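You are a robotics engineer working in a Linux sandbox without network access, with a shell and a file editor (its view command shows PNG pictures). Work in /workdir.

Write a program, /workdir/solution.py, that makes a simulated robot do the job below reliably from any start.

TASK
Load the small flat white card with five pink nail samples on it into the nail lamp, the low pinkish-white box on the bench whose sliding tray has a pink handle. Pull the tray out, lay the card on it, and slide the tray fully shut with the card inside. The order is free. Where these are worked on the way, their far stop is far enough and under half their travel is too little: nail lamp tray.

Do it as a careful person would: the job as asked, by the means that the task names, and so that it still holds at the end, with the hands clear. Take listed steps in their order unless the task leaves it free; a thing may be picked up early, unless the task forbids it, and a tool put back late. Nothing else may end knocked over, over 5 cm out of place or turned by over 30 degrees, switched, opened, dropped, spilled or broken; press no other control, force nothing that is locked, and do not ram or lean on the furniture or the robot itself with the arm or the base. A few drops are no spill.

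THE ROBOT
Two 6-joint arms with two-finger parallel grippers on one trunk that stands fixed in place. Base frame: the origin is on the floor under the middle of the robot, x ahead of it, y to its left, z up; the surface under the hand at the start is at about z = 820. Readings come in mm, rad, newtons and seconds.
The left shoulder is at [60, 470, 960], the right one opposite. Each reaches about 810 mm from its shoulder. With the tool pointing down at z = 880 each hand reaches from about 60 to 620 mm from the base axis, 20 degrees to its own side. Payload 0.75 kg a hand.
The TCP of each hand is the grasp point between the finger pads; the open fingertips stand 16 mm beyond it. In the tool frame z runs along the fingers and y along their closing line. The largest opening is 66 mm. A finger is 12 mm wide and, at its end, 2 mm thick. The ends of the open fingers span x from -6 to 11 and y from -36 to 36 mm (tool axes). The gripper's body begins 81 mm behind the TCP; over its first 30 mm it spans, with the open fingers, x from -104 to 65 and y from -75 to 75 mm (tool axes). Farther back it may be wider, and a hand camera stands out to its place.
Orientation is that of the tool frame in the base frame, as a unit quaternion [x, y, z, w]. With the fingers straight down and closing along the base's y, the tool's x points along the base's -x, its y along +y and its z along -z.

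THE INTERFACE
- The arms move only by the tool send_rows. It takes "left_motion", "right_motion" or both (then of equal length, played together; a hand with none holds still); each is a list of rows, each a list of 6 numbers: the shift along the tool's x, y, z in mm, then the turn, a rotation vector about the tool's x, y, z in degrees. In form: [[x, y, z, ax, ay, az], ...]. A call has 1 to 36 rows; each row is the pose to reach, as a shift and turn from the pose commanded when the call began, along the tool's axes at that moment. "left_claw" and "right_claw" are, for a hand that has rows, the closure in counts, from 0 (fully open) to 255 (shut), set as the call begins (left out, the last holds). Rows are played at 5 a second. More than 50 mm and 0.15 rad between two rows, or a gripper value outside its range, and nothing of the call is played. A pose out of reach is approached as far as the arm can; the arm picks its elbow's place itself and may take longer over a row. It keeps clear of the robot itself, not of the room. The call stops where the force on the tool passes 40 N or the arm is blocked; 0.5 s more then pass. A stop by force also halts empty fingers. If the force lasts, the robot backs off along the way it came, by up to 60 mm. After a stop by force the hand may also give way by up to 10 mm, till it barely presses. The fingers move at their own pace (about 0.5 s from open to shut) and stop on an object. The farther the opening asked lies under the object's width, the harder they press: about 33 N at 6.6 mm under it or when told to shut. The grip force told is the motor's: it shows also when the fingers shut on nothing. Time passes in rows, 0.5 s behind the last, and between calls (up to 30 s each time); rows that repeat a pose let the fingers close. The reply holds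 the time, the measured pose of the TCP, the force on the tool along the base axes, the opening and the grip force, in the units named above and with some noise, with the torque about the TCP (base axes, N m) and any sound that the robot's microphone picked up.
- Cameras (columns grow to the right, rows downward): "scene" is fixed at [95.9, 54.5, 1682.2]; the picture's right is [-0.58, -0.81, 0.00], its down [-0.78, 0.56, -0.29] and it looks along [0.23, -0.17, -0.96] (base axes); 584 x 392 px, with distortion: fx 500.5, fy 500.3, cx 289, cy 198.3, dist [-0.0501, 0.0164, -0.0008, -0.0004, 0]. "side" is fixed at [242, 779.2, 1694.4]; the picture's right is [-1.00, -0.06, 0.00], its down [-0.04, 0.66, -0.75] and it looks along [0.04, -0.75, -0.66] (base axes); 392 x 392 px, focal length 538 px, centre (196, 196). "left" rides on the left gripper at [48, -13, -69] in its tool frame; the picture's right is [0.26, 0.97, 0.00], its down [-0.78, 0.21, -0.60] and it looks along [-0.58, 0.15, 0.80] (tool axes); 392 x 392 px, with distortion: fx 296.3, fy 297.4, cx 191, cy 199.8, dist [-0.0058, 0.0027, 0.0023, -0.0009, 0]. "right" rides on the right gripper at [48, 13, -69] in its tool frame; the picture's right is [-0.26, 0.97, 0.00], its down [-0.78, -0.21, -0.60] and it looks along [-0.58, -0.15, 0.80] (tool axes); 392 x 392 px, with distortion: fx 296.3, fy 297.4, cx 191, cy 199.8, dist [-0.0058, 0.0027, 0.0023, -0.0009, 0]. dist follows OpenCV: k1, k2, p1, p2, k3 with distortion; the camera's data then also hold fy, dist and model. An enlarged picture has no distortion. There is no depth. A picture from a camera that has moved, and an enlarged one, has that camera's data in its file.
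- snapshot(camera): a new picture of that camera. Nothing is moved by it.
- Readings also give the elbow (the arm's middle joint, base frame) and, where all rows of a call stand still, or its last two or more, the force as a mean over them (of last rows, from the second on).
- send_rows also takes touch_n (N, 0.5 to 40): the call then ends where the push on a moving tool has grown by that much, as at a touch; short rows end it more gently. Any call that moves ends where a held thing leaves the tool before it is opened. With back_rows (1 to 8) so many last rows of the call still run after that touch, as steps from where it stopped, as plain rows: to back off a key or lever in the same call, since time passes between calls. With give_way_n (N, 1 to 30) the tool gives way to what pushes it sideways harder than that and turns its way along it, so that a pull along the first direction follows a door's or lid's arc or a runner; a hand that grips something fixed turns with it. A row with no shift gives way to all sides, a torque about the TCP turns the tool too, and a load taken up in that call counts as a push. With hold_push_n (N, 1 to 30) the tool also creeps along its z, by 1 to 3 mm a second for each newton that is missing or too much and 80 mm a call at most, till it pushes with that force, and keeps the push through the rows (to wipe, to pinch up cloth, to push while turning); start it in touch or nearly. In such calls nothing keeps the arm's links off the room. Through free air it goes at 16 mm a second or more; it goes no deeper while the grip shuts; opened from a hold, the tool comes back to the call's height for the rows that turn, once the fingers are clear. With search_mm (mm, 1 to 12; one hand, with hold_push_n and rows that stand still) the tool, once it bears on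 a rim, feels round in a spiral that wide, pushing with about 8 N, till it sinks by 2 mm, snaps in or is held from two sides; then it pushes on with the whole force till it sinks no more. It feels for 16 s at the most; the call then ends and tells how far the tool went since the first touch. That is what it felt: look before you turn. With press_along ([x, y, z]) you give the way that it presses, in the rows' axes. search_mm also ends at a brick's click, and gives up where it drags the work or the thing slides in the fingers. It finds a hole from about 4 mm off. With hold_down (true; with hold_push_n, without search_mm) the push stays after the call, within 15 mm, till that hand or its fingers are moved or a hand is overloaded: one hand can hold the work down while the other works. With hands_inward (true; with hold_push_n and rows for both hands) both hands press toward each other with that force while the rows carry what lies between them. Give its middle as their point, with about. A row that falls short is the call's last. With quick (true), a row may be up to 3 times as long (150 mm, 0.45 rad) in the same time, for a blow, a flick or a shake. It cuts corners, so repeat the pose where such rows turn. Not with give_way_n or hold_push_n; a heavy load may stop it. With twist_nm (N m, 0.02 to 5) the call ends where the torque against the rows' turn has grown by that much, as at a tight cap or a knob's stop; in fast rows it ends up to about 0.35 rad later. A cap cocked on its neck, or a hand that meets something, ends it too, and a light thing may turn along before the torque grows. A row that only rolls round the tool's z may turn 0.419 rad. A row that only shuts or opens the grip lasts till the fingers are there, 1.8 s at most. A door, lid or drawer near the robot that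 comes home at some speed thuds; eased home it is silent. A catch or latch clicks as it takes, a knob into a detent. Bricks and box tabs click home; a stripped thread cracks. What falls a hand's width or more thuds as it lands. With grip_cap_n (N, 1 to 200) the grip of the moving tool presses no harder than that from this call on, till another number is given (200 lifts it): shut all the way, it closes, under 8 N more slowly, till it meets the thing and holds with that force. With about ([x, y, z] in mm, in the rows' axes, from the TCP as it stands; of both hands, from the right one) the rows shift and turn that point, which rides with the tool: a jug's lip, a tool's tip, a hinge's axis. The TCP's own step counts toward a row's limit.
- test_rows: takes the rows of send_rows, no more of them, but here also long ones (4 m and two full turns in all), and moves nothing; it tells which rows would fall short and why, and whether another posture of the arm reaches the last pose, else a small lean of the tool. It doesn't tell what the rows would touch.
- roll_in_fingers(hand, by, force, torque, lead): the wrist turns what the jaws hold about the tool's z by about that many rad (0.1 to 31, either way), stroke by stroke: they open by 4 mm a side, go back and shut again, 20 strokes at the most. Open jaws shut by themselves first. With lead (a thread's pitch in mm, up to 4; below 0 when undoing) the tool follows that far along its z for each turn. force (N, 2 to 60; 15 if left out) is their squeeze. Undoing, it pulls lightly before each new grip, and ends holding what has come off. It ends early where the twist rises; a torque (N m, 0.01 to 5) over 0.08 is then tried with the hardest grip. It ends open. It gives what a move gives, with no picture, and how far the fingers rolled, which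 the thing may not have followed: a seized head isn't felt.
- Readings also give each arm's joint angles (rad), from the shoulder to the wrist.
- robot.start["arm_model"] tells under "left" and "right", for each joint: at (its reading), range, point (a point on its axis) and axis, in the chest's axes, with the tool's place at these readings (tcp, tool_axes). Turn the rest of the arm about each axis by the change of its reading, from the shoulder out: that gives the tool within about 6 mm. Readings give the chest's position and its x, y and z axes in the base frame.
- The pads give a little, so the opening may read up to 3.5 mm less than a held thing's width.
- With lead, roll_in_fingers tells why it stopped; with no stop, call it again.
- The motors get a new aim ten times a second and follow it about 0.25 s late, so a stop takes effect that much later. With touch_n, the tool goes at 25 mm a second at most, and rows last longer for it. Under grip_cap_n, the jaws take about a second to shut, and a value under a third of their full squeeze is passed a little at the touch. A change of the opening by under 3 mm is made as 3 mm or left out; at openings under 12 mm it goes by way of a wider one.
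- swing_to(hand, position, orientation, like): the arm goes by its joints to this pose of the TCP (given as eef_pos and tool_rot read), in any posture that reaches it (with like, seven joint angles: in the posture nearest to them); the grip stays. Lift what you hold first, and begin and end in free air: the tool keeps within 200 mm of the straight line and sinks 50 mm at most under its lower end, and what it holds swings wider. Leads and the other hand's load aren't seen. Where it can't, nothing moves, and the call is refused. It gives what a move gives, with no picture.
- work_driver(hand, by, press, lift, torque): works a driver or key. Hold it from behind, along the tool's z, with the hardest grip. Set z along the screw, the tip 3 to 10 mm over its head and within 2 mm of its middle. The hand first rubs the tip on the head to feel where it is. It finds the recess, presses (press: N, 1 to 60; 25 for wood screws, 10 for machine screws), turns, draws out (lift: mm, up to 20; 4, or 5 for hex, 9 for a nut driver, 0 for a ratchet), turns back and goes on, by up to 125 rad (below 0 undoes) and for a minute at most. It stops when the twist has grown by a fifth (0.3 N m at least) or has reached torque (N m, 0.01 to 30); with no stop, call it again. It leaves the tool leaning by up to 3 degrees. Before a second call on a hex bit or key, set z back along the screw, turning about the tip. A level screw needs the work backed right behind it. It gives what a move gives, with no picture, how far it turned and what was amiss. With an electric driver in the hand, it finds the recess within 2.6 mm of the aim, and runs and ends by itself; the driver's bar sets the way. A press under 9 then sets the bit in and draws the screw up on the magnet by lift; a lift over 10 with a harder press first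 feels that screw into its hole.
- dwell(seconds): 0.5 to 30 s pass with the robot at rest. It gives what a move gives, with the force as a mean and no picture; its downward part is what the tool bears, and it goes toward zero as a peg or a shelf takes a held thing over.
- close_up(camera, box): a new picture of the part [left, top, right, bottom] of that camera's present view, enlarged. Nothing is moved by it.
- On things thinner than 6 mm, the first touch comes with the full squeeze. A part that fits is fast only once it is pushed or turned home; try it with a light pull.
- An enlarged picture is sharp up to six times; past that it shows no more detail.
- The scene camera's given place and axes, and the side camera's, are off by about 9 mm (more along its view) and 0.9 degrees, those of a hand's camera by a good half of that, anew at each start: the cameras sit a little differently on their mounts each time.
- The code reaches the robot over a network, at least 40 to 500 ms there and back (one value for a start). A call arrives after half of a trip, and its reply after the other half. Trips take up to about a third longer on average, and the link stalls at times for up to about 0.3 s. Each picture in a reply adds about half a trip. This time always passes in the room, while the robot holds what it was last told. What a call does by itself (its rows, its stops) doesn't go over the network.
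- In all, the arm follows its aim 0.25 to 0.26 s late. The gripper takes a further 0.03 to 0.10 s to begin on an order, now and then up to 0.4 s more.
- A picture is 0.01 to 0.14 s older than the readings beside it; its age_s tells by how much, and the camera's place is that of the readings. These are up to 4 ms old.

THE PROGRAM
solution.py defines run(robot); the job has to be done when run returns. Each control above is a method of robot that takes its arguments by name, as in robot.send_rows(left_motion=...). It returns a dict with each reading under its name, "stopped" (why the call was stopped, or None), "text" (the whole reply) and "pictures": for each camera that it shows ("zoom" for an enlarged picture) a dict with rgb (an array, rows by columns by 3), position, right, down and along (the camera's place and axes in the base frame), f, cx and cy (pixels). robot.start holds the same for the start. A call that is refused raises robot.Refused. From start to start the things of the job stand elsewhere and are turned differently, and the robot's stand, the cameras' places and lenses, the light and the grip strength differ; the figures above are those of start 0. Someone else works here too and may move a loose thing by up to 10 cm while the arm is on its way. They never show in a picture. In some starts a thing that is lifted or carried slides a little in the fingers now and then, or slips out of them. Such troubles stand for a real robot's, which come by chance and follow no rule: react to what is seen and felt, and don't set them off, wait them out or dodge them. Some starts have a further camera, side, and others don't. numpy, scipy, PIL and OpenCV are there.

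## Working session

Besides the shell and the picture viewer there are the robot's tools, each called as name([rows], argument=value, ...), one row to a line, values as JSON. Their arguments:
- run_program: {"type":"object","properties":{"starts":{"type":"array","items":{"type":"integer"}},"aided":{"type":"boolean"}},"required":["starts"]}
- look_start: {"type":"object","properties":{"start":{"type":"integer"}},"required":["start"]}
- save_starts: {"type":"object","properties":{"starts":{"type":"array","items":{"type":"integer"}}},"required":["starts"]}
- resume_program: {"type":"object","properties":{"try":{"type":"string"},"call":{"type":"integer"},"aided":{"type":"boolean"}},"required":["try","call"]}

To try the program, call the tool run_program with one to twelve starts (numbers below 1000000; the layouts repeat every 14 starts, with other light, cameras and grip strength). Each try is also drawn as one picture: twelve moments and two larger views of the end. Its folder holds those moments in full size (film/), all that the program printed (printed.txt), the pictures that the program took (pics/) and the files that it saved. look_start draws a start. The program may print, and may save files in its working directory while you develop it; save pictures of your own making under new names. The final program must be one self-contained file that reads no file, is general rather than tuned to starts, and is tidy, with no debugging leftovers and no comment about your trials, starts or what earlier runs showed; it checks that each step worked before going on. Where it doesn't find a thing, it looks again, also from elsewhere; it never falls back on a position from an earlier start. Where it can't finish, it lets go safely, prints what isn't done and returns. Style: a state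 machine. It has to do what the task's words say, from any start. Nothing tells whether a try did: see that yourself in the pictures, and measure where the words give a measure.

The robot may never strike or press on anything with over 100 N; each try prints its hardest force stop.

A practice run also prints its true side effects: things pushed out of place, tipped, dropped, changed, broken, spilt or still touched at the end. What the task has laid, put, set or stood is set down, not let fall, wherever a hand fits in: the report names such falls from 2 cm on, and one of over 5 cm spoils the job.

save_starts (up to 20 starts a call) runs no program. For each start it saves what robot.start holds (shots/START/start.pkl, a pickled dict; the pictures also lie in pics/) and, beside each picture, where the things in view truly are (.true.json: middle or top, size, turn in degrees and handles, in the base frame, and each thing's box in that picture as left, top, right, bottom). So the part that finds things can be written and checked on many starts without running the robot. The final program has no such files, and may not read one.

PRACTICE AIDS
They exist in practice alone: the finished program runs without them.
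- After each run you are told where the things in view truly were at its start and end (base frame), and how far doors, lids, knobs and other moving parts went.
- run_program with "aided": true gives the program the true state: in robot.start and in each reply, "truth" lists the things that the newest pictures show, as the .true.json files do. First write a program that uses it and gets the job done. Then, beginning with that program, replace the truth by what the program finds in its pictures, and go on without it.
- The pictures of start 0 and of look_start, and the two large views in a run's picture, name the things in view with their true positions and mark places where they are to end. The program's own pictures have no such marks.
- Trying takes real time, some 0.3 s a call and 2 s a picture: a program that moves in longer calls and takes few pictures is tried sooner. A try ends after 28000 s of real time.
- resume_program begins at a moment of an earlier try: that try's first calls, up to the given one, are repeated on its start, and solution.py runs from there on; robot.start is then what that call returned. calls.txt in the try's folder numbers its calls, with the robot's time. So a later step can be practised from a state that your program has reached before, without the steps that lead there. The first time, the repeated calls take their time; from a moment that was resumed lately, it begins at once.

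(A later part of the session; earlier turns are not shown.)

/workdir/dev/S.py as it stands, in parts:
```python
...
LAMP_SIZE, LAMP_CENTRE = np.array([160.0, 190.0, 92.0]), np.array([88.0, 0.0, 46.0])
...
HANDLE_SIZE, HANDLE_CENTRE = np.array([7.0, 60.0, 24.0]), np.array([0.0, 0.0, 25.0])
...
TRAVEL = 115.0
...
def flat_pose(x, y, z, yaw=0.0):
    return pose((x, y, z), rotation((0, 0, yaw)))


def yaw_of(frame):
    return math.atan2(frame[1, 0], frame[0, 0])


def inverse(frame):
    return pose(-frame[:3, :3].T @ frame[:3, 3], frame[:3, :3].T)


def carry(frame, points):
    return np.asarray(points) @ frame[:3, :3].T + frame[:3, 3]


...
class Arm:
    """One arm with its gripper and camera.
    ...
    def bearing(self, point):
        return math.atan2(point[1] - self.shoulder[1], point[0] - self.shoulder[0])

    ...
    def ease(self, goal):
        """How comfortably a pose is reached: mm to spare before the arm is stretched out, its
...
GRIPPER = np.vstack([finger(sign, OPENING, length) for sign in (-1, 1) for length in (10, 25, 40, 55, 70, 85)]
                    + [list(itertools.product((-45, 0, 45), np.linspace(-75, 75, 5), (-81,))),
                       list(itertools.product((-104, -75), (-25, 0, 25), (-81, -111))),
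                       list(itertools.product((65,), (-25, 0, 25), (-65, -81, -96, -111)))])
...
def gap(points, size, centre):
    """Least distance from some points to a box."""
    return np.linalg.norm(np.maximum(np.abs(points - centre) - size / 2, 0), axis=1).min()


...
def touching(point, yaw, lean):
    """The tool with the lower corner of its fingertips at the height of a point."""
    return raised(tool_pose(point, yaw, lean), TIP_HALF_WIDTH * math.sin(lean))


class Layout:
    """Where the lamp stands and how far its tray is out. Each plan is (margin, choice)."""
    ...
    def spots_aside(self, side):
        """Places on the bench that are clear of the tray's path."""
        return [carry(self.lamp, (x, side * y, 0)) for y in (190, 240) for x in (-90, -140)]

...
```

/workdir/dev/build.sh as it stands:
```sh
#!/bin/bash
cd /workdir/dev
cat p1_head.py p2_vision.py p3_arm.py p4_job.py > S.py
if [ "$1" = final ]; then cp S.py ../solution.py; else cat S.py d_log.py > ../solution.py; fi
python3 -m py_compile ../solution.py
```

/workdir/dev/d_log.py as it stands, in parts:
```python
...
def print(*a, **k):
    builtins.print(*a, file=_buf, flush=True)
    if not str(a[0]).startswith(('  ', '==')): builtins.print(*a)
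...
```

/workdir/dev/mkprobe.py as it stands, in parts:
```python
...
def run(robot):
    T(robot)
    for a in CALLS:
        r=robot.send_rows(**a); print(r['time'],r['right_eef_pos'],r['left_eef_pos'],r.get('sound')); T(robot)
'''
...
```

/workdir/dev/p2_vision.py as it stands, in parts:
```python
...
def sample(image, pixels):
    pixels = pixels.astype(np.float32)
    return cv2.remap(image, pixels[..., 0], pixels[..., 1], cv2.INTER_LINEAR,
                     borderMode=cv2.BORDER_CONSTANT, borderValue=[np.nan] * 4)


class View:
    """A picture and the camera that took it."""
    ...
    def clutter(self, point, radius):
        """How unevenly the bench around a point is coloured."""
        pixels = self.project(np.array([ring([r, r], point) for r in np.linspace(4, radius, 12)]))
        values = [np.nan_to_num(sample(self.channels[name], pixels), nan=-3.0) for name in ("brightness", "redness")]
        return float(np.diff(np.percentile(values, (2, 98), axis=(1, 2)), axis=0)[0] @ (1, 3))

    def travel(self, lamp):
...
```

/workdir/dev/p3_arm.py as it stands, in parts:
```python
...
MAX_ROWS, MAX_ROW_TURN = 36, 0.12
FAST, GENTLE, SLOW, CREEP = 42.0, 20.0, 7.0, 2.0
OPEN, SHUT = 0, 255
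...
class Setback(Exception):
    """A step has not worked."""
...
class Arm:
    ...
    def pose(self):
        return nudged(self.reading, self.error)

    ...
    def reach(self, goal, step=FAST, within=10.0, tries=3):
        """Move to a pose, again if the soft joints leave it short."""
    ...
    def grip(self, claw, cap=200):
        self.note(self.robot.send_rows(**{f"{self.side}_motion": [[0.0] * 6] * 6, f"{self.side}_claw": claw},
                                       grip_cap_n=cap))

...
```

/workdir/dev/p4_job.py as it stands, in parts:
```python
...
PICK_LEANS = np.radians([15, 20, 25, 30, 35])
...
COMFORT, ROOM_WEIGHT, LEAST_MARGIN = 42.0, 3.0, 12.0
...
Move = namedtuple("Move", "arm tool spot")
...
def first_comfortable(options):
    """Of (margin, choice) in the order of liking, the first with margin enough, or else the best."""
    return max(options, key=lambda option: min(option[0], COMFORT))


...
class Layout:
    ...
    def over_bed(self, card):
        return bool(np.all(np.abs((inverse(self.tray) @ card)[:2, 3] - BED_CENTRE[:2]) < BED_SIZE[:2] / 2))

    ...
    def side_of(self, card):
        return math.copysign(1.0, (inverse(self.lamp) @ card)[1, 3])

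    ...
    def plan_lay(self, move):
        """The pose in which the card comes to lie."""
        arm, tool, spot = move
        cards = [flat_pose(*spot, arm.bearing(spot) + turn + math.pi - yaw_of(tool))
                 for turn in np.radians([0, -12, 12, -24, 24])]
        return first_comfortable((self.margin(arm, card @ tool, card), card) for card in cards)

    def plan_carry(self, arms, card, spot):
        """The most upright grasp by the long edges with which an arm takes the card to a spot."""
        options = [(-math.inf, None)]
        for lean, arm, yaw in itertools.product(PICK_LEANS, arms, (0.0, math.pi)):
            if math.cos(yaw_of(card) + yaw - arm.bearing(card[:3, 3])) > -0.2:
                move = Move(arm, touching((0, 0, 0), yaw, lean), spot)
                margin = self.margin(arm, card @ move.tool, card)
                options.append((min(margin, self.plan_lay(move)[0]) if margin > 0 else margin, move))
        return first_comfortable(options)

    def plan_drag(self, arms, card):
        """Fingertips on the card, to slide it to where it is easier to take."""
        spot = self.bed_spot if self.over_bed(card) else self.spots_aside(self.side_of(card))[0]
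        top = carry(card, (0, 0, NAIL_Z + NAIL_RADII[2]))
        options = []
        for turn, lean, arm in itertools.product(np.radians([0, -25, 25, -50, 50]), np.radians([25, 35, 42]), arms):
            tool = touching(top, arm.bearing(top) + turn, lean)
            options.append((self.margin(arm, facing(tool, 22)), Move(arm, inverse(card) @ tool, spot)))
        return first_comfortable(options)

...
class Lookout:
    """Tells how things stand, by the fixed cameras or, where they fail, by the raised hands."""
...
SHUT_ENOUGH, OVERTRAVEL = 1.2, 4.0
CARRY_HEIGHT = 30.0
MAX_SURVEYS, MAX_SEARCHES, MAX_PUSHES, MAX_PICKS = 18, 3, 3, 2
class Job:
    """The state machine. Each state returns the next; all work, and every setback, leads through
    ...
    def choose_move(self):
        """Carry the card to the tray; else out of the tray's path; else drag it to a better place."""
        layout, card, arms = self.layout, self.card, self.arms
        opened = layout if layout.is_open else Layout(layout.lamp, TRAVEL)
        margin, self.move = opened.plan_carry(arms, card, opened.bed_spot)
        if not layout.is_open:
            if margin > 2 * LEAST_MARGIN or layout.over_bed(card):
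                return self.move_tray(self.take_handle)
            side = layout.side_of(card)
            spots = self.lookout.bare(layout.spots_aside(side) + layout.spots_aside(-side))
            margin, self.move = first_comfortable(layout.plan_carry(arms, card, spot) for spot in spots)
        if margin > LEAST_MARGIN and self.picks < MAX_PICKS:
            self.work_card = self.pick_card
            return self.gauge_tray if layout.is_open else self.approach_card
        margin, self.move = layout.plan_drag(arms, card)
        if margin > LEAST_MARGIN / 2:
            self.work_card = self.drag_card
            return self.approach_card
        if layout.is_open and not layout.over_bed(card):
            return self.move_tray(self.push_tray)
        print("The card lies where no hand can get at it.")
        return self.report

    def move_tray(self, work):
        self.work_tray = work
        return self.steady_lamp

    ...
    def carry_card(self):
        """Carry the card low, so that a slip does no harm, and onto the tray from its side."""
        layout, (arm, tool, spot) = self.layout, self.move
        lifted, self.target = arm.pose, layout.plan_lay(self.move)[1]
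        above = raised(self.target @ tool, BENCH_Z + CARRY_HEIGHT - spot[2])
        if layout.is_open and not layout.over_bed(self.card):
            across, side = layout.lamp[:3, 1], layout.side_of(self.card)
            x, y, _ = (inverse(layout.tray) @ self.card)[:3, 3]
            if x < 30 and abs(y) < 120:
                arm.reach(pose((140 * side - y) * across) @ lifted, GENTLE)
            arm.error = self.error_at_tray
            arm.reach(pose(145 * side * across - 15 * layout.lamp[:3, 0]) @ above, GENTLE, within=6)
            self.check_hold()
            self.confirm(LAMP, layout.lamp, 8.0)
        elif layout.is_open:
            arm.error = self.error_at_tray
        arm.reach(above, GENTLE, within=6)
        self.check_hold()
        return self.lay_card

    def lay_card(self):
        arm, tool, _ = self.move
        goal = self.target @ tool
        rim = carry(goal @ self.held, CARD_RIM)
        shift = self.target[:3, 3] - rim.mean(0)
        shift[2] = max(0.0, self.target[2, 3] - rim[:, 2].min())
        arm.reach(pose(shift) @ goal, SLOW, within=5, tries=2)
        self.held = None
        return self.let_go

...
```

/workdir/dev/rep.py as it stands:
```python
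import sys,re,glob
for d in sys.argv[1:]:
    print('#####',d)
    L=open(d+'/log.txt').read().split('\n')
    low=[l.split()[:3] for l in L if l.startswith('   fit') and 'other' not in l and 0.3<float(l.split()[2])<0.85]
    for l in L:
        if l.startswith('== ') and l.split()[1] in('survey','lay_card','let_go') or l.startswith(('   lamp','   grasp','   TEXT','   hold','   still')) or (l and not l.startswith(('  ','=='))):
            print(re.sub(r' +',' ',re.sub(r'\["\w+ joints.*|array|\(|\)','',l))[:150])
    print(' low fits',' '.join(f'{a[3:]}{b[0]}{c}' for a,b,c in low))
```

```bash
cd /workdir/dev; python3 - <<'EOF'
def sub(path, a, b):
    s=open(path).read(); assert s.count(a)==1,(path,a,s.count(a)); open(path,'w').write(s.replace(a,b))
sub('p2_vision.py','''        values = [np.nan_to_num(sample(self.channels[name], pixels), nan=-3.0) for name in ("brightness", "redness")]
        return float(np.diff(np.percentile(values, (2, 98), axis=(1, 2)), axis=0)[0] @ (1, 3))
''','''        values = [sample(self.channels[name], pixels) for name in ("brightness", "redness")]
        low, high = np.percentile(values, (2, 98), axis=(1, 2))
        return float(np.nan_to_num((high - low) @ (1, 3), nan=np.inf))
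''')
EOF
./build.sh
cat > t9.py <<'EOF'
from S import *
import S,pickle,json,glob,time
from PIL import Image
np.set_printoptions(precision=2, suppress=True, linewidth=200)
class Rb: pass
r=Rb(); r.start=pickle.load(open(f'/workdir/shots/0/start.pkl','rb'))
R,L=Arm(r,'right'),Arm(r,'left')
for xy in((482,50),(482,100),(532,50),(532,0)):
    lay=Layout(flat_pose(*xy,820),TRAVEL); print(xy)
    for lean in(15,20,25,30,35):
        s=f'  {lean}'
        for turn in(0,-12,12,24):
            T=touching(lay.bed_spot,R.bearing(lay.bed_spot)+math.radians(turn),math.radians(lean)); g=carry(inverse(lay.tray)@T,GRIPPER)
            s+=' | %d: e%.0f lamp%.0f h%.0f'%(turn,R.ease(T),gap(g-(TRAVEL,0,0),LAMP_SIZE,LAMP_CENTRE),gap(g,HANDLE_SIZE,HANDLE_CENTRE))
        print(s)
for d in sorted(glob.glob('../runs/01[01]_*')):
    f=sorted(glob.glob(d+'/pics/*_scene.png')); f=[x for x in f if not x.split('/')[-1].startswith('000')]
    l=[x for x in open(d+'/log.txt') if x.startswith('   lamp')][0]; xy=[float(x) for x in l.split('[')[1].split()[:2]]
    for x in f[1:2]:
        p=json.load(open(x[:-3]+'json')); p['rgb']=np.array(Image.open(x).convert('RGB')); lay=Layout(flat_pose(*xy,820),0); v=View(p)
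        print(x[8:],np.array([v.clutter(p,65) for p in lay.spots_aside(-1)+lay.spots_aside(1)]))
EOF
python3 t9.py
```

```text
(482, 50)
  15 | 0: e11 lamp0 h16 | -12: e10 lamp4 h19 | 12: e10 lamp0 h15 | 24: e6 lamp0 h16
  20 | 0: e30 lamp0 h14 | -12: e28 lamp9 h16 | 12: e28 lamp0 h13 | 24: e23 lamp0 h15
  25 | 0: e48 lamp4 h11 | -12: e46 lamp13 h13 | 12: e46 lamp0 h11 | 24: e39 lamp0 h13
  30 | 0: e66 lamp8 h8 | -12: e63 lamp18 h10 | 12: e63 lamp0 h9 | 24: e55 lamp0 h11
  35 | 0: e76 lamp11 h6 | -12: e79 lamp23 h8 | 12: e79 lamp2 h7 | 24: e70 lamp0 h10
(482, 100)
  15 | 0: e-29 lamp0 h16 | -12: e-31 lamp2 h18 | 12: e-31 lamp0 h15 | 24: e-34 lamp0 h17
  20 | 0: e-11 lamp0 h13 | -12: e-13 lamp7 h15 | 12: e-13 lamp0 h13 | 24: e-18 lamp0 h15
  25 | 0: e7 lamp2 h11 | -12: e5 lamp11 h12 | 12: e5 lamp0 h11 | 24: e-2 lamp0 h13
  30 | 0: e25 lamp6 h8 | -12: e22 lamp16 h10 | 12: e22 lamp0 h9 | 24: e14 lamp0 h12
  35 | 0: e42 lamp9 h6 | -12: e38 lamp21 h7 | 12: e38 lamp0 h7 | 24: e29 lamp0 h11
(532, 50)
  15 | 0: e-19 lamp0 h17 | -12: e-20 lamp6 h20 | 12: e-20 lamp0 h15 | 24: e-24 lamp0 h16
  20 | 0: e-1 lamp2 h14 | -12: e-2 lamp11 h17 | 12: e-2 lamp0 h13 | 24: e-7 lamp0 h14
  25 | 0: e18 lamp6 h11 | -12: e15 lamp17 h14 | 12: e15 lamp0 h11 | 24: e9 lamp0 h12
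  30 | 0: e35 lamp11 h9 | -12: e33 lamp22 h11 | 12: e33 lamp1 h8 | 24: e25 lamp0 h10
  35 | 0: e52 lamp15 h6 | -12: e49 lamp27 h9 | 12: e49 lamp4 h6 | 24: e40 lamp0 h9
(532, 0)
  15 | 0: e18 lamp0 h17 | -12: e17 lamp9 h21 | 12: e17 lamp0 h16 | 24: e13 lamp0 h16
  20 | 0: e37 lamp4 h15 | -12: e35 lamp14 h18 | 12: e35 lamp0 h13 | 24: e30 lamp0 h14
  25 | 0: e55 lamp9 h12 | -12: e53 lamp19 h15 | 12: e53 lamp0 h11 | 24: e46 lamp0 h12
  30 | 0: e73 lamp13 h9 | -12: e70 lamp25 h12 | 12: e70 lamp3 h8 | 24: e62 lamp0 h10
  35 | 0: e71 lamp17 h6 | -12: e80 lamp29 h9 | 12: e80 lamp7 h6 | 24: e77 lamp0 h8
010_start1/pics/005_scene.png [0.12 0.11 0.66 0.1   inf  inf  inf  inf]
010_start11/pics/005_scene.png [0.12 0.12 0.11 0.09 1.79 2.08 1.67 2.03]
010_start8/pics/005_scene.png [0.1  0.09 0.1  0.09 1.76 2.08 1.67 2.05]
011_start10/pics/005_scene.png [0.63 0.14 0.08 0.06 1.8  2.1  1.69 2.02]
011_start2/pics/005_scene.png [0.65 0.78 0.35 0.59 1.72 1.98 1.7  1.96]
011_start27/pics/004_scene.png [0.08 0.07 0.08 0.11  inf  inf  inf  inf]
011_start7/pics/005_scene.png [0.09 0.38 0.08 0.37 1.71 2.05 1.63 2.01]
```

```bash
cd /workdir/dev; python3 - <<'EOF'
def sub(path, a, b):
    s=open(path).read(); assert s.count(a)==1,(path,a,s.count(a)); open(path,'w').write(s.replace(a,b))
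sub('p4_job.py','''        """The pose in which the card comes to lie."""
        arm, tool, spot = move
        cards = [flat_pose(*spot, arm.bearing(spot) + turn + math.pi - yaw_of(tool))
''','''        """The pose in which the card comes to lie, a little to the arm's side of the spot."""
        arm, tool, spot = move
        cards = [flat_pose(*(spot + (0, 10 * arm.outward, 0)), arm.bearing(spot) + turn + math.pi - yaw_of(tool))
''')
EOF
./build.sh; python3 t8.py | cut -c1-30
```

```text
0 carry 33 right 25 0.1s stead
1 carry 29 right 30 0.1s stead
2 carry 45 right 25 0.1s stead
3 carry 48 right 15 0.1s stead
4 carry 48 right 25 0.2s stead
5 carry 47 right 25 0.1s stead
6 carry 48 right 25 0.2s stead
7 carry 40 right 25 0.1s stead
8 carry 0 right 15 0.0s steady
9 carry 47 right 25 0.1s stead
10 carry 47 right 25 0.3s stea
11 carry 0 right 15 0.0s stead
26 carry 48 right 25 0.1s stea
27 carry 45 right 25 0.1s stea
[56, 56, 56, 56] [[-3.05 -1.82
 [ 3.05  1.22  3.11  3.05  2.2
```

run_program(starts=[3,27,1], aided=true)

```text
start 3: the program ran to its end; ended at 271 s after 165 calls; force stops 0; side effects: none; picture: runs/013_start3/film.png
truly, at the start (base frame, mm): nail lamp tray middle [551.0, 0.0, 831.0], slid to 0.0 (shut 0.0, open 115.0); nail sample card middle [386.0, -213.0, 823.0], turned -135.0 degrees; nail lamp start button middle [535.0, -50.0, 909.0], slid to -0.0 (shut 0.0, open 2.0); glass cleaner spray trigger middle [398.0, 393.0, 1045.0], turned to -0.0 degrees (shut 0.0, open 20.0); battery tester minus spring middle [545.0, -395.0, 829.0], slid to -0.0 (shut 0.0, open 3.0); glass cleaner spray middle [430.0, 375.0, 955.0], turned -30.0 degrees; wax tablet middle [620.0, -270.0, 829.0], turned -90.0 degrees; wax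 tablet middle [620.0, -330.0, 829.0], turned -90.0 degrees; battery tester middle [545.0, -457.0, 829.0], turned -90.0 degrees; rechargeable battery middle [630.0, -410.0, 845.0], turned -90.0 degrees; nail lamp middle [570.0, 0.0, 864.0], turned -90.0 degrees; wax warmer dial middle [703.0, -260.0, 860.0], turned to 0.0 degrees (shut 0.0, open 160.0); rechargeable battery middle [630.0, -445.0, 845.0], turned -90.0 degrees; rechargeable battery middle [630.0, -480.0, 845.0], turned -90.0 degrees; gold ring middle [610.0, 380.0, 823.0], turned -90.0 degrees; dental drawer middle [514.0, -300.0, 656.0], slid to 0.0 (shut 0.0, open 495.0)
truly, at the end (base frame, mm): nail lamp tray middle [555.0, -7.0, 831.0], slid to 0.0 (shut 0.0, open 115.0); nail sample card middle [560.0, -14.0, 835.0], turned -152.0 degrees; nail lamp bed top [559.0, -7.0, 832.0], turned -90.0 degrees; glass cleaner spray trigger middle [398.0, 393.0, 1045.0], turned to -0.0 degrees (shut 0.0, open 20.0); glass cleaner spray middle [430.0, 375.0, 955.0], turned -30.0 degrees; squeegee middle [360.0, 210.0, 832.0], turned 90.0 degrees; battery tester test button middle [545.0, -514.0, 839.0], slid to -0.0 (shut 0.0, open 2.0); gel brush middle [360.0, -800.0, 825.0], turned 90.0 degrees; battery tester middle [545.0, -457.0, 829.0], turned -90.0 degrees; electric toothbrush button middle [605.0, -600.0, 920.0], slid to -0.0 (shut 0.0, open 2.0)
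truly, parts that move: nail lamp tray slides from 0 (shut) to 115 (open) mm: 0 at the start, 0 to 115 on the way, 0 at the end; nail lamp start button slides from 0 (shut) to 2 (open) mm: -0 at the start, -0 to -0 on the way, -0 at the end; glass cleaner spray trigger turns from 0 (shut) to 20 (open) degrees: -0 at the start, -0 to -0 on the way, -0 at the end; battery tester minus spring slides from 0 (shut) to 3 (open) mm: -0 at the start, -0 to -0 on the way, -0 at the end; wax warmer dial turns from 0 (shut) to 160 (open) degrees: 0 at the start, 0 to 0 on the way, 0 at the end; dental drawer slides from 0 (shut) to 495 (open) mm: 0 at the start, 0 to 0 on the way, 0 at the end; battery tester test button slides from 0 (shut) to 2 (open) mm: -0 at the start, -0 to -0 on the way, -0 at the end; wax warmer lid turns from 0 (shut) to 100 (open) degrees: -0 at the start, -0 to -0 on the way, -0 at the end
Done: the card is in the lamp and the tray is shut.

start 27: the program ran to its end; ended at 434 s after 285 calls; force stops 0; side effects: none; picture: runs/013_start27/film.png
truly, at the start (base frame, mm): nail lamp tray middle [601.0, 0.0, 831.0], slid to 0.0 (shut 0.0, open 115.0); nail sample card middle [538.0, -304.0, 823.0], turned -117.0 degrees; nail lamp bed top [605.0, 0.0, 832.0], turned -90.0 degrees; glass cleaner spray trigger middle [448.0, 393.0, 1045.0], turned to -0.0 degrees (shut 0.0, open 20.0); glass cleaner spray middle [480.0, 375.0, 955.0], turned -30.0 degrees; nail lamp start button middle [585.0, -50.0, 909.0], slid to -0.0 (shut 0.0, open 2.0); wax tablet middle [670.0, -270.0, 829.0], turned -90.0 degrees; battery tester middle [595.0, -457.0, 829.0], turned -90.0 degrees; wax tablet middle [670.0, -330.0, 829.0],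 turned -90.0 degrees; nail lamp middle [620.0, 0.0, 864.0], turned -90.0 degrees; battery tester test button middle [595.0, -514.0, 839.0], slid to -0.0 (shut 0.0, open 2.0)
truly, at the end (base frame, mm): nail lamp tray middle [586.0, -2.0, 831.0], slid to 0.0 (shut 0.0, open 115.0); nail sample card middle [584.0, -12.0, 835.0], turned -158.0 degrees; nail lamp bed top [590.0, -2.0, 832.0], turned -94.0 degrees; glass cleaner spray trigger middle [448.0, 393.0, 1045.0], turned to -0.0 degrees (shut 0.0, open 20.0); glass cleaner spray middle [480.0, 375.0, 955.0], turned -30.0 degrees; gel brush middle [410.0, -800.0, 825.0], turned 90.0 degrees; squeegee middle [410.0, 210.0, 832.0], turned 90.0 degrees
truly, parts that move: nail lamp tray slides from 0 (shut) to 115 (open) mm: 0 at the start, 0 to 115 on the way, 0 at the end; glass cleaner spray trigger turns from 0 (shut) to 20 (open) degrees: -0 at the start, -0 to -0 on the way, -0 at the end; nail lamp start button slides from 0 (shut) to 2 (open) mm: -0 at the start, -0 to -0 on the way, -0 at the end; battery tester test button slides from 0 (shut) to 2 (open) mm: -0 at the start, -0 to -0 on the way, -0 at the end; ultrasonic cleaner lid turns from 0 (shut) to 100 (open) degrees: -0 at the start, -0 to -0 on the way, -0 at the end; wax warmer dial turns from 0 (shut) to 160 (open) degrees: 0 at the start, 0 to 0 on the way, 0 at the end; nails drawer slides from 0 (shut) to 495 (open) mm: 0 at the start, 0 to 0 on the way, 0 at the end; dental drawer slides from 0 (shut) to 495 (open) mm: 0 at the start, 0 to 0 on the way, 0 at the end
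push_tray: the card is no longer seen in its place
Done: the card is in the lamp and the tray is shut.

start 1: the program ran to its end; ended at 304 s after 173 calls; force stops 0; side effects: none; picture: runs/013_start1/film.png
truly, at the start (base frame, mm): nail lamp tray middle [551.0, 100.0, 831.0], slid to 0.0 (shut 0.0, open 115.0); nail sample card middle [425.0, -180.0, 823.0], turned -127.0 degrees; glass cleaner spray trigger middle [398.0, 493.0, 1045.0], turned to -0.0 degrees (shut 0.0, open 20.0); nail lamp start button middle [535.0, 50.0, 909.0], slid to -0.0 (shut 0.0, open 2.0); glass cleaner spray middle [430.0, 475.0, 955.0], turned -30.0 degrees; wax tablet middle [620.0, -170.0, 829.0], turned -90.0 degrees; nail lamp middle [570.0, 100.0, 864.0], turned -90.0 degrees; wax tablet middle [620.0, -230.0, 829.0], turned -90.0 degrees; battery tester middle [545.0, -357.0, 829.0], turned -90.0 degrees; rechargeable battery middle [630.0, -310.0, 845.0], turned -90.0 degrees; wax warmer dial middle [703.0, -160.0, 860.0], turned to 0.0 degrees (shut 0.0, open 160.0); dental drawer middle [513.0, -200.0, 656.0], slid to 0.0 (shut 0.0, open 495.0); battery tester test button middle [545.0, -414.0, 839.0], slid to -0.0 (shut 0.0, open 2.0); rechargeable battery middle [630.0, -345.0, 845.0], turned -90.0 degrees; rechargeable battery middle [630.0, -380.0, 845.0], turned -90.0 degrees; nail lamp plug middle [728.0, 22.0, 836.0], turned 100.0 degrees
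truly, at the end (base frame, mm): nail lamp tray middle [554.0, 100.0, 831.0], slid to 0.0 (shut 0.0, open 115.0); nail sample card middle [553.0, 93.0, 835.0], turned -138.0 degrees; nail lamp bed top [558.0, 100.0, 832.0], turned -91.0 degrees; glass cleaner spray trigger middle [398.0, 493.0, 1045.0], turned to -0.0 degrees (shut 0.0, open 20.0); glass cleaner spray middle [430.0, 475.0, 955.0], turned -30.0 degrees; squeegee middle [360.0, 310.0, 832.0], turned 90.0 degrees; gel brush middle [360.0, -700.0, 825.0], turned 90.0 degrees; nail gel pot middle [360.0, -800.0, 830.0], turned 90.0 degrees; battery tester test button middle [545.0, -414.0, 839.0], slid to -0.0 (shut 0.0, open 2.0); electric toothbrush button middle [605.0, -500.0, 920.0], slid to -0.0 (shut 0.0, open 2.0); tap aerator middle [550.0, 430.0, 827.0], turned -90.0 degrees; battery tester middle [545.0, -357.0, 829.0], turned -90.0 degrees
truly, parts that move: nail lamp tray slides from 0 (shut) to 115 (open) mm: 0 at the start, 0 to 115 on the way, 0 at the end; glass cleaner spray trigger turns from 0 (shut) to 20 (open) degrees: -0 at the start, -0 to -0 on the way, -0 at the end; nail lamp start button slides from 0 (shut) to 2 (open) mm: -0 at the start, -0 to -0 on the way, -0 at the end; wax warmer dial turns from 0 (shut) to 160 (open) degrees: 0 at the start, 0 to 0 on the way, 0 at the end; dental drawer slides from 0 (shut) to 495 (open) mm: 0 at the start, 0 to 0 on the way, 0 at the end; battery tester test button slides from 0 (shut) to 2 (open) mm: -0 at the start, -0 to -0 on the way, -0 at the end; battery tester minus spring slides from 0 (shut) to 3 (open) mm: -0 at the start, -0 to -0 on the way, -0 at the end; wax warmer lid turns from 0 (shut) to 100 (open) degrees: -0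 at the start, -0 to -0 on the way, -0 at the end
Done: the card is in the lamp and the tray is shut.
```

```bash
cd /workdir/dev; python3 rep.py ../runs/013_start3 ../runs/013_start27 ../runs/013_start1 | cut -c1-140
```

```text
##### ../runs/013_start3
== survey lamp [570.0, 0.0, 864.0] -90.0 tilt 0 | tray 0.0 | card [386.0, -213.0, 823.0] -135.0 tilt 0
 lamp [487.3 2.6 820. ] -0.7 travel 0.0 card [ 389.4, -208.6, 820. ], 45 False
 grasp right lean 15 spot [442.3 3.2 832. ] steady_lamp 
 hold r moved [ -2.2 -2.6 -13.6] tip [572. -74.8 910.1] [12.5, 8.4, 17.4] None
== let_go lamp [571.0, 1.0, 864.0] -91.0 tilt 0 | tray 115.0 | card [386.0, -213.0, 823.0] -135.0 tilt 0
== survey tray 115.0 | card [386.0, -213.0, 823.0] -135.0 tilt 0
 lamp [487.3 2.9 820. ] -2.1 travel 115.0 card [ 389.4, -208.6, 820. ], 45 False
 grasp right lean 20 spot [442.4 4.6 832. ] gauge_tray pick_card
 still_there lamp True ['1.00', '1.00', '1.00']
== lay_card lamp [570.0, -1.0, 864.0] -91.0 tilt 0 | tray 115.0 | card [440.0, -10.0, 849.0] -153.0 tilt 2
== let_go lamp [570.0, -1.0, 864.0] -91.0 tilt 0 | tray 114.9 | card [442.0, -8.0, 835.0] -152.0 tilt 1
== survey tray 114.8 | card [444.0, -14.0, 835.0] -150.0 tilt 0
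 lamp [489.5 -3.1 820. ] 0.2 travel 114.6 card [449. , -11.4, 832. ], 29 True
 hold r moved [ -1.2 -1.4 -10.8] tip [574.3 -78.7 910.8] [10.6, 5.9, 17.1] None
 still_there card True ['0.98', '0.98', '0.98']
== let_go lamp [576.0, -4.0, 864.0] -90.0 tilt 0 | tray -0.0 | card [562.0, -12.0, 835.0] -151.0 tilt 0
== survey tray 0.0 | card [560.0, -14.0, 835.0] -152.0 tilt 0
 lamp [491. -4. 820.] -1.1 travel 0.1 card None True
Done: the card is in the lamp and the tray is shut.
 low fits #35C0.80 #52C0.62
##### ../runs/013_start27
== survey lamp [620.0, 0.0, 864.0] -90.0 tilt 0 | tray 0.0 | card [538.0, -304.0, 823.0] -117.0 tilt 0
 lamp [535.5 -6.7 820. ] 0.2 travel 0.0 card [ 543.2, -309.6, 820. ], 63 False
 grasp right lean 20 spot [490.5 -6.8 832. ] steady_lamp 
 hold l moved [-2.7 0. -7.7] tip [598.1 68.6 912.9] [15.7, -7.1, 16.8] None
== let_go lamp [620.0, -1.0, 864.0] -90.0 tilt 0 | tray 115.0 | card [538.0, -304.0, 823.0] -117.0 tilt 0
== survey tray 115.0 | card [538.0, -304.0, 823.0] -117.0 tilt 0
 lamp [535.7 -8.1 820. ] 0.4 travel 114.5 card [ 543.2, -309.6, 820. ], 63 False
 grasp right lean 20 spot [491.3 -8.3 832. ] gauge_tray pick_card
 still_there lamp True ['1.00', '1.00', '1.00']
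== lay_card lamp [620.0, -1.0, 864.0] -90.0 tilt 0 | tray 115.0 | card [488.0, -10.0, 852.0] -146.0 tilt 3
== let_go lamp [620.0, -1.0, 864.0] -90.0 tilt 0 | tray 115.0 | card [490.0, -10.0, 836.0] -145.0 tilt 2
== survey tray 114.6 | card [493.0, -16.0, 835.0] -144.0 tilt 0
 lamp [539. -13.8 820. ] 2.5 travel 114.0 card [497.3, -22.3, 832. ], 36 True
 hold l moved [-1.8 1.7 -8.8] tip [599.5 64.9 913.7] [15.0, -7.3, 16.7] None
 still_there card False ['0.00', '0.00', '0.06', '0.00', '0.08', '0.10']
push_tray: the card is no longer seen in its place
== let_go lamp [624.0, -4.0, 864.0] -88.0 tilt 0 | tray 114.6 | card [522.0, -26.0, 835.0] -143.0 tilt 0
== survey tray 114.6 | card [522.0, -26.0, 835.0] -143.0 tilt 0
 lamp [539.5 -14.3 820. ] 2.5 travel 114.0 card [526.3, -32.5, 832. ], 37 False
 grasp right lean 25 spot [495.5 -16.2 832. ] approach_card drag_card
 hold r moved [ 2.7 1. -4.1] tip [523.8 -22.9 839.8] [6.9, 8.5, 8.4] None
== let_go lamp [607.0, -2.0, 864.0] -93.0 tilt 0 | tray 115.0 | card [504.0, -15.0, 835.0] -148.0 tilt 0
== survey tray 115.0 | card [496.0, -13.0, 835.0] -149.0 tilt 0
 lamp [520.3 -4.6 820. ] -3.0 travel 114.5 card [499.7, -19.9, 832. ], 31 False
 grasp right lean 35 spot [475.8 -2.3 832. ] gauge_tray pick_card
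== lay_card lamp [605.0, 0.0, 864.0] -94.0 tilt 0 | tray 115.0 | card [469.0, -4.0, 849.0] -157.0 tilt 4
== let_go lamp [605.0, 0.0, 864.0] -94.0 tilt 0 | tray 115.0 | card [470.0, -3.0, 836.0] -157.0 tilt 1
== survey tray 114.8 | card [471.0, -6.0, 835.0] -156.0 tilt 0
 lamp [521.8 -4.6 820. ] -2.4 travel 114.2 card [474.8, -12.6, 832. ], 24 True
 hold r moved [-1.3 -0.6 -8.4] tip [604.3 -83.1 913.8] [16.7, 7.3, 17.3] None
 still_there card True ['1.00', '1.00', '1.00']
 TEXT heard: thud
== let_go lamp [608.0, -2.0, 864.0] -93.0 tilt 0 | tray -0.0 | card [587.0, -10.0, 835.0] -157.0 tilt 0
== survey tray 0.0 | card [584.0, -12.0, 835.0] -158.0 tilt 0
 lamp [520.8 -4. 820. ] -3.8 travel 0.0 card None True
Done: the card is in the lamp and the tray is shut.
 low fits #42C0.80 #69C0.82 #70C0.82 #84C0.82 #85C0.81 #86C0.80
##### ../runs/013_start1
== survey lamp [570.0, 100.0, 864.0] -90.0 tilt 0 | tray 0.0 | card [425.0, -180.0, 823.0] -127.0 tilt 0
 lamp [485.9 95.4 820. ] 0.8 travel 0.0 card [ 433. , -189.9, 820. ], 54 False
 grasp right lean 30 spot [440.9 94.7 832. ] steady_lamp 
 hold r moved [ -3.3 -1. -10.5] tip [568.5 21.3 912.4] [16.4, 11.5, 16.3] None
== let_go lamp [570.0, 100.0, 864.0] -90.0 tilt 0 | tray 115.0 | card [425.0, -180.0, 823.0] -127.0 tilt 0
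== survey tray 115.0 | card [425.0, -180.0, 823.0] -127.0 tilt 0
 lamp [485.3 95.4 820. ] 0.9 travel 114.3 card [ 433. , -189.9, 820. ], 54 False
 grasp right lean 30 spot [441. 94.7 832. ] gauge_tray pick_card
 still_there lamp True ['1.00', '1.00', '1.00']
== lay_card lamp [569.0, 100.0, 864.0] -90.0 tilt 0 | tray 115.0 | card [435.0, 90.0, 848.0] -137.0 tilt 3
== let_go lamp [569.0, 100.0, 864.0] -90.0 tilt 0 | tray 115.0 | card [435.0, 92.0, 835.0] -137.0 tilt 1
== survey tray 115.0 | card [435.0, 92.0, 835.0] -137.0 tilt 0
 lamp [485.4 95.3 820. ] 0.9 travel 114.5 card [438.6, 85.6, 832. ], 44 True
 hold r moved [ -2.5 -1.4 -10.1] tip [569.9 20.2 912.3] [14.1, 10.5, 16.4] None
 still_there card True ['0.94', '0.94', '0.94']
 TEXT heard: thud
== let_go lamp [573.0, 100.0, 864.0] -91.0 tilt 0 | tray -0.0 | card [553.0, 93.0, 835.0] -138.0 tilt 0
== survey tray 0.0 | card [553.0, 93.0, 835.0] -138.0 tilt 0
 lamp [489.2 97. 820. ] -0.1 travel 0.0 card None True
Done: the card is in the lamp and the tray is shut.
 low fits #4L0.35 #6L0.49 #7L0.31 #8L0.31 #10L0.35 #29L0.31 #31L0.40 #32L0.35 #33L0.33 #47C0.79 #52L0.32 #54L0.38 #55L0.34 #56L0.32 #58L0.51
```

```bash
cd /workdir/runs; for d in 013_start3 013_start1; do awk '/^== pick_card/{p=1} /^== survey/{p=0} p' $d/log.txt | grep -v 'fit#' | sed 's/  */ /g' | cut -c1-150; awk '/^== push_tray/{p=1} /^== survey/{p=0} p' $d/log.txt | grep -v 'fit#' | sed 's/  */ /g' | cut -c1-150 | head -14; done
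```

```text
== pick_card lamp [570.0, -1.0, 864.0] -91.0 tilt 0 | tray 115.0 | card [386.0, -213.0, 823.0] -135.0 tilt 0
 send r tip [ 386.7 -208.9 819.2] len 26 left [-0.9 -0.9 -1.1] [-0.1 -0.2 -0.1] F [-13.0, -9.5, 6.6] w 65.9 t 132.5 
 grip r (255, 10.0) 44.5 9.6
 held off [ 1.5 0. -1.5] [ 0.1 -0.1 0.1] w 44.5
 send r tip [ 386.7 -208.9 851.7] len 32 left [ 0.6 -0.6 2.7] [ 0.2 -0.4 0. ] F [-2.3, -1.0, -9.7] w 44.5 t 138.3 
 held off [ 1.5 0.1 -1.6] [0.1 0.4 0.1] w 44.5
== carry_card lamp [570.0, -1.0, 864.0] -91.0 tilt 0 | tray 115.0 | card [383.0, -214.0, 852.0] -135.0 tilt 0
 send r tip [ 422.1 -149.8 851.7] len 70 left [-1.5 1.7 -0.5] [0.1 0.3 0.2] F [-11.3, -11.7, 0.7] w 44.5 t 141.0 
 held off [ 1.5 0. -1.5] [0.2 0.5 0.1] w 44.5
 still_there lamp True ['1.00', '1.00', '1.00']
 send r tip [442.4 -5.4 851.7] len 147 left [-2.3 0.1 0.7] [ 0.3 -0.2 0.2] F [-14.6, -20.0, 0.0] w 44.5 t 144.9 
 held off [ 1.6 -0. -1.5] [-0.1 0.3 -0.1] w 44.5
== lay_card lamp [570.0, -1.0, 864.0] -91.0 tilt 0 | tray 115.0 | card [440.0, -10.0, 849.0] -153.0 tilt 2
 send r tip [443.8 -4.7 833.7] len 18 left [-2.7 -1.5 -3. ] [-0.1 0.2 0.1] F [5.5, 9.6, 10.7] w 44.5 t 147.2 
== let_go lamp [570.0, -1.0, 864.0] -91.0 tilt 0 | tray 114.9 | card [442.0, -8.0, 835.0] -152.0 tilt 1
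 grip r (0,) 65.9 0.1
 send r tip [445.3 -0.3 861.8] len 25 left [1.5 1.4 6.4] [ 0.3 -0.7 0.1] F [-1.7, -2.9, -8.6] w 66.1 t 151.7 
 send r tip [429.9 -8.9 952.3] len 98 left [-1.3 2.6 -0.1] [-0.1 0.1 0.3] F [-1.9, -2.7, -9.4] w 66.1 t 153.8 
 send r tip [ 155.2 -353.9 1064.9] len 446 left [2.1 1.7 0.4] [-0.6 0.4 0.1] F [4.1, 8.1, 7.0] w 66.1 t 157.2 
 send r tip [ 204.3 -511.4 1064.9] len 167 left [-0.1 -1.2 -1.2] [-0.2 -0.3 -0.2] F [-7.2, 3.5, -8.4] w 66.1 t 160.3 
== push_tray lamp [573.0, -4.0, 864.0] -89.0 tilt 0 | tray 114.8 | card [445.0, -14.0, 835.0] -150.0 tilt 0
 send l tip [337.6 -3.8 860.8] len 34 left [ 0.5 -1.3 0.9] [-0. -0.1 0.3] F [-0.7, 4.0, 4.2] w 66.1 t 203.5 
 error l [11.4 16.2 1. ] [2.4 0. 0.6]
 grip l (255,) 0.0 25.6
 send l tip [361.8 -3.7 841.5] len 29 left [-0.9 2.3 -2.8] [ 0.2 -0.1 -0.2] F [-5.1, 15.4, 4.2] w 0.0 t 208.4 
 send l tip [361.8 -3.7 841.5] len 4 left [-0.6 -0.6 2.2] [-0.3 0.1 0.1] F [3.6, -18.1, -5.3] w 0.0 t 209.6 
 still_there card True ['0.98', '0.98', '0.98']
 send l tip [470.4 -3.2 841.5] len 108 left [ 4.5 4.6 -0.7] [ 0.4 -0.1 0.5] F [-12.0, 16.1, 4.3] w 0.0 t 214.7 
 send l tip [470.4 -3.2 841.5] len 6 left [ 1.2 -1.5 2.4] [-0.8 -0.4 -0.2] F [-5.1, 5.5, 3.5] w 0.0 t 215.9 
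 send l tip [486.4 -3.1 841.5] len 17 left [ 1.8 5.2 -1.7] [ 0.9 -0.2 0.5] F [-5.1, 0.3, 4.4] w 0.0 t 218.8 
 send l tip [486.4 -3.1 841.5] len 6 left [ 0.9 -1.1 2.2] [-0.4 -0. -0.1] F [-4.9, -0.5, 2.8] w 0.0 t 220.4 
== let_go lamp [576.0, -4.0, 864.0] -90.0 tilt 0 | tray -0.0 | card [562.0, -12.0, 835.0] -151.0 tilt 0
 send l tip [463. -2.1 866.1] len 35 left [-6.8 -6.3 1.7] [-0.2 0.3 -0.7] F [11.4, -18.9, -6.0] w 0.0 t 223.1 
 send l tip [437.9 3.5 941.7] len 84 left [-0.2 0.9 0. ] [0. 0. 0.] F [2.5, -1.2, -7.7] w 0.0 t 225.2 
== pick_card tray 115.0 | card [425.0, -180.0, 823.0] -127.0 tilt 0
 send r tip [ 428.1 -187.6 820. ] len 24 left [-0.2 -0.5 -1.3] [ 0. 0.1 -0.4] F [-12.4, -8.5, 7.2] w 65.7 t 146.6 
 grip r (255, 10.0) 44.4 8.1
 held off [ 1.5 0.2 -1. ] [-0.1 -0.1 0.1] w 44.4
 send r tip [ 428.1 -187.6 852.5] len 31 left [-0.5 2.7 5.1] [ 0.4 -0.5 0.4] F [-1.1, -0.3, -9.9] w 44.4 t 152.9 
 held off [ 1.5 0.2 -1. ] [0.1 0.4 0.1] w 44.4
== carry_card tray 115.0 | card [423.0, -184.0, 850.0] -128.0 tilt 0
 send r tip [428.2 -60.5 852.5] len 130 left [-1.9 0.4 -1.8] [ 0.2 0.3 -0.2] F [-10.1, -15.2, 0.2] w 44.4 t 156.5 
 held off [1.5 0.1 1.3] [ 0.2 -0.5 -0. ] w 44.4
 still_there lamp True ['1.00', '1.00', '1.00']
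 send r tip [441. 84.7 852.5] len 146 left [-1.7 0.6 0.5] [-0.2 -0.4 0.1] F [-17.0, -29.5, -0.9] w 44.4 t 160.7 
 held off [0.9 0.2 1.8] [-0.4 -0.1 -0.4] w 44.4
== lay_card lamp [569.0, 100.0, 864.0] -90.0 tilt 0 | tray 115.0 | card [435.0, 90.0, 848.0] -137.0 tilt 3
 send r tip [441.5 85.4 836.5] len 16 left [-0.3 -1. -2.7] [0. 0.1 0.1] F [-10.2, -17.5, 5.2] w 44.4 t 163.2 
== let_go lamp [569.0, 100.0, 864.0] -90.0 tilt 0 | tray 115.0 | card [435.0, 92.0, 835.0] -137.0 tilt 1
 grip r (0,) 66.0 0.0
 send r tip [441.6 86.2 862.3] len 25 left [ 0.2 -0.3 6.4] [ 0.4 -0.4 0.3] F [-1.2, -1.5, -8.6] w 66.0 t 168.3 
 send r tip [425.2 71.1 949.1] len 96 left [ 0.2 0.5 -0.4] [-0.1 -0. -0. ] F [1.8, 2.1, -9.0] w 66.0 t 170.6 
 send r tip [ 144.8 -346.3 1065. ] len 514 left [0.4 1.7 0.9] [-0.9 0.5 0.1] F [3.2, 8.3, 5.7] w 66.0 t 174.3 
 send r tip [ 204.2 -511.5 1065. ] len 177 left [ 1.2 0.6 -1.1] [-0.1 0. 0.1] F [-6.9, 1.1, -7.2] w 66.0 t 177.9 
== push_tray lamp [569.0, 100.0, 864.0] -90.0 tilt 0 | tray 115.0 | card [435.0, 92.0, 835.0] -137.0 tilt 0
 send l tip [336.9 92.9 866.4] len 33 left [ 0.6 -0.1 0.1] [-0.2 -0.2 -0.1] F [-6.2, 11.5, 2.2] w 66.0 t 232.0 
 error l [ 3.8 -5.1 1.6] [ 0. -2.7 3.5]
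 grip l (255,) 0.0 26.9
 send l tip [357.3 93.2 842.1] len 32 left [-0.7 0.8 -1.6] [0.3 0.1 0. ] F [-1.9, 4.4, 4.7] w 0.0 t 237.2 
 still_there card True ['0.94', '0.94', '0.94']
 send l tip [465.8 95. 842.1] len 108 left [5.3 0.4 4.4] [-0.3 -0.5 0.3] F [-14.4, 13.3, 3.0] w 0.0 t 242.6 
 send l tip [465.8 95. 842.1] len 7 left [1. 0.7 1.4] [-0. -0.3 0.2] F [-12.3, 11.9, 1.3] w 0.0 t 243.8 
 TEXT heard: thud
 send l tip [481.8 95.2 842.1] len 17 left [1.7 2.3 0.2] [-0.2 -0.2 0.1] F [-17.7, 15.4, 1.8] w 0.0 t 246.9 
== let_go lamp [573.0, 100.0, 864.0] -91.0 tilt 0 | tray -0.0 | card [553.0, 93.0, 835.0] -138.0 tilt 0
 send l tip [459.9 92.6 870.6] len 35 left [-5.6 -4.3 1. ] [-0.3 0.5 0. ] F [12.0, -14.0, -5.9] w 0.0 t 249.8 
 send l tip [439.6 96.4 946.7] len 81 left [ 0.3 -0.4 0.4] [ 0. -0.2 -0.5] F [-0.2, 2.2, -9.5] w 0.0 t 252.0 
 send l tip [ 170.4 368.5 1065. ] len 388 left [ 0.8 -1.8 1.1] [ 0.6 0.4 -0. ] F [5.7, -6.8, 4.6] w 0.0 t 255.2 
```

```bash
cd /workdir/dev; cat > ed.py <<'EOF'
def sub(path, a, b):
    s=open(path).read(); assert s.count(a)==1,(path,a,s.count(a)); open(path,'w').write(s.replace(a,b))
EOF
python3 - <<'EOF'
from ed import sub
J='p4_job.py'
sub('p3_arm.py','42.0, 20.0, 7.0, 2.0','42.0, 20.0, 7.0, 1.0')
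sub(J,'''        """The most upright grasp by the long edges with which an arm takes the card to a spot."""
        options = [(-math.inf, None)]
        for lean, arm, yaw in itertools.product(PICK_LEANS, arms, (0.0, math.pi)):
            if math.cos(yaw_of(card) + yaw - arm.bearing(card[:3, 3])) > -0.2:
                move = Move(arm, touching((0, 0, 0), yaw, lean), spot)
                margin = self.margin(arm, card @ move.tool, card)
                options.append((min(margin, self.plan_lay(move)[0]) if margin > 0 else margin, move))
        return first_comfortable(options)
''','''        """The most upright grasp by the long edges with which an arm takes the card to a spot:
        in the card's middle if that leaves margin, else towards an end."""
        options = []
        for offset in (0.0, -15.0, -26.0, 15.0):
            for lean, arm, yaw in itertools.product(PICK_LEANS, arms, (0.0, math.pi)):
                if math.cos(yaw_of(card) + yaw - arm.bearing(card[:3, 3])) > -0.2:
                    move = Move(arm, touching((offset * math.cos(yaw), 0, 0), yaw, lean), spot)
                    margin = self.margin(arm, card @ move.tool, card)
                    options.append((min(margin, self.plan_lay(move)[0]) if margin > 0 else margin, move))
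            if first_comfortable(options)[0] > 2 * LEAST_MARGIN:
                break
        return first_comfortable(options)
''')
sub(J,'''        """Fingertips on the card, to slide it to where it is easier to take."""
        spot = self.bed_spot if self.over_bed(card) else self.spots_aside(self.side_of(card))[0]
''','''        """Fingertips on the card, to slide it along the bench to where it is easier to take."""
        spot = self.spots_aside(self.side_of(card))[0]
''')
sub(J,'''        margin, self.move = layout.plan_drag(arms, card)
''','''        if layout.over_bed(card):
            self.loaded = True
            return self.choose_shutting
        margin, self.move = layout.plan_drag(arms, card)
''')
sub(J,'''        if layout.is_open and not layout.over_bed(card):
            return self.move_tray(self.push_tray)''','''        if layout.is_open:
            return self.move_tray(self.push_tray)''')
sub(J,'''        shift[2] = max(0.0, self.target[2, 3] - rim[:, 2].min())''','''        shift[2] = SAG_ALLOWANCE + max(0.0, self.target[2, 3] - rim[:, 2].min())''')
sub(J,'CARRY_HEIGHT = 30.0','CARRY_HEIGHT, SAG_ALLOWANCE = 30.0, 2.0')
EOF
cat > d_scen.py <<'EOF'

# ======== forced scenarios
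SCEN = %s
_run2 = run
def run(robot):
    p = np.array(robot.start['right_eef_pos'])
    name = min(SCEN, key=lambda s: np.linalg.norm(p - s[1]))[0]
    print('scenario', name)
    state = {'n': 0}
    if name == 'drag':
        _i = Job.__init__
        def i(self, r): _i(self, r); self.picks = MAX_PICKS
        Job.__init__ = i
    if name in ('blindcard', 'blindlamp'):
        _w = Lookout.watch
        def w(self, camera, view, thing):
            return None if camera in self.cameras and thing.name == name[5:] else _w(self, camera, view, thing)
        Lookout.watch = w
    if name == 'left':
        _p = Layout.plan_carry
        Layout.plan_carry = lambda self, arms, card, spot: _p(self, arms[1:] if self.is_open else arms, card, spot)
    if name.startswith('edge'):
        _l = Layout.plan_lay; _lay = Job.lay_card
        def lay(self):
            if state['n'] == 0:
                state['n'] = 1; arm = self.move.arm
                arm.reach(pose(-float(name[4:]) * self.layout.lamp[:3, 1]) @ arm.pose, GENTLE, within=4); arm.grip(OPEN); raise Setback('dropped on purpose')
            return _lay(self)
        lay.__name__ = 'lay_card'; Job.lay_card = lay
    if name == 'under':
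        _c = Job.choose_move
        def c(self):
            state['n'] += 1
            return self.move_tray(self.take_handle) if state['n'] == 1 else _c(self)
        c.__name__ = 'choose_move'; Job.choose_move = c
    if name == 'noside':
        _li = Lookout.__init__
        def li(self, *a): _li(self, *a); self.cameras = ['scene']
        Lookout.__init__ = li
    _run2(robot)
EOF
cat > scen.py <<'EOF'
import sys,pickle,os
os.system('./build.sh')
S=[(a.split(':')[1],list(pickle.load(open('/workdir/shots/%s/start.pkl'%a.split(':')[0],'rb'))['right_eef_pos'])) for a in sys.argv[1:]]
open('../solution.py','a').write(open('d_scen.py').read()%repr(S))
EOF
python3 scen.py 0:drag 2:blindcard 3:left 7:edge72; python3 t8.py | cut -c1-24 | tr '\n' ';'
```

```text
0 carry 33 right 25 0.1s;1 carry 29 right 30 0.1s;2 carry 45 right 25 0.1s;3 carry 48 right 15 0.1s;4 carry 48 right 25 0.2s;5 carry 47 right 25 0.1s;6 carry 48 right 25 0.2s;7 carry 40 right 25 0.1s;8 carry 0 right 15 0.1s ;9 carry 47 right 25 0.1s;10 carry 47 right 25 0.3;11 carry 0 right 15 0.1s;26 carry 48 right 25 0.1;27 carry 45 right 25 0.1;[56, 56, 56, 56] [[-3.05; [ 3.05  1.22  3.11  3.0;
```

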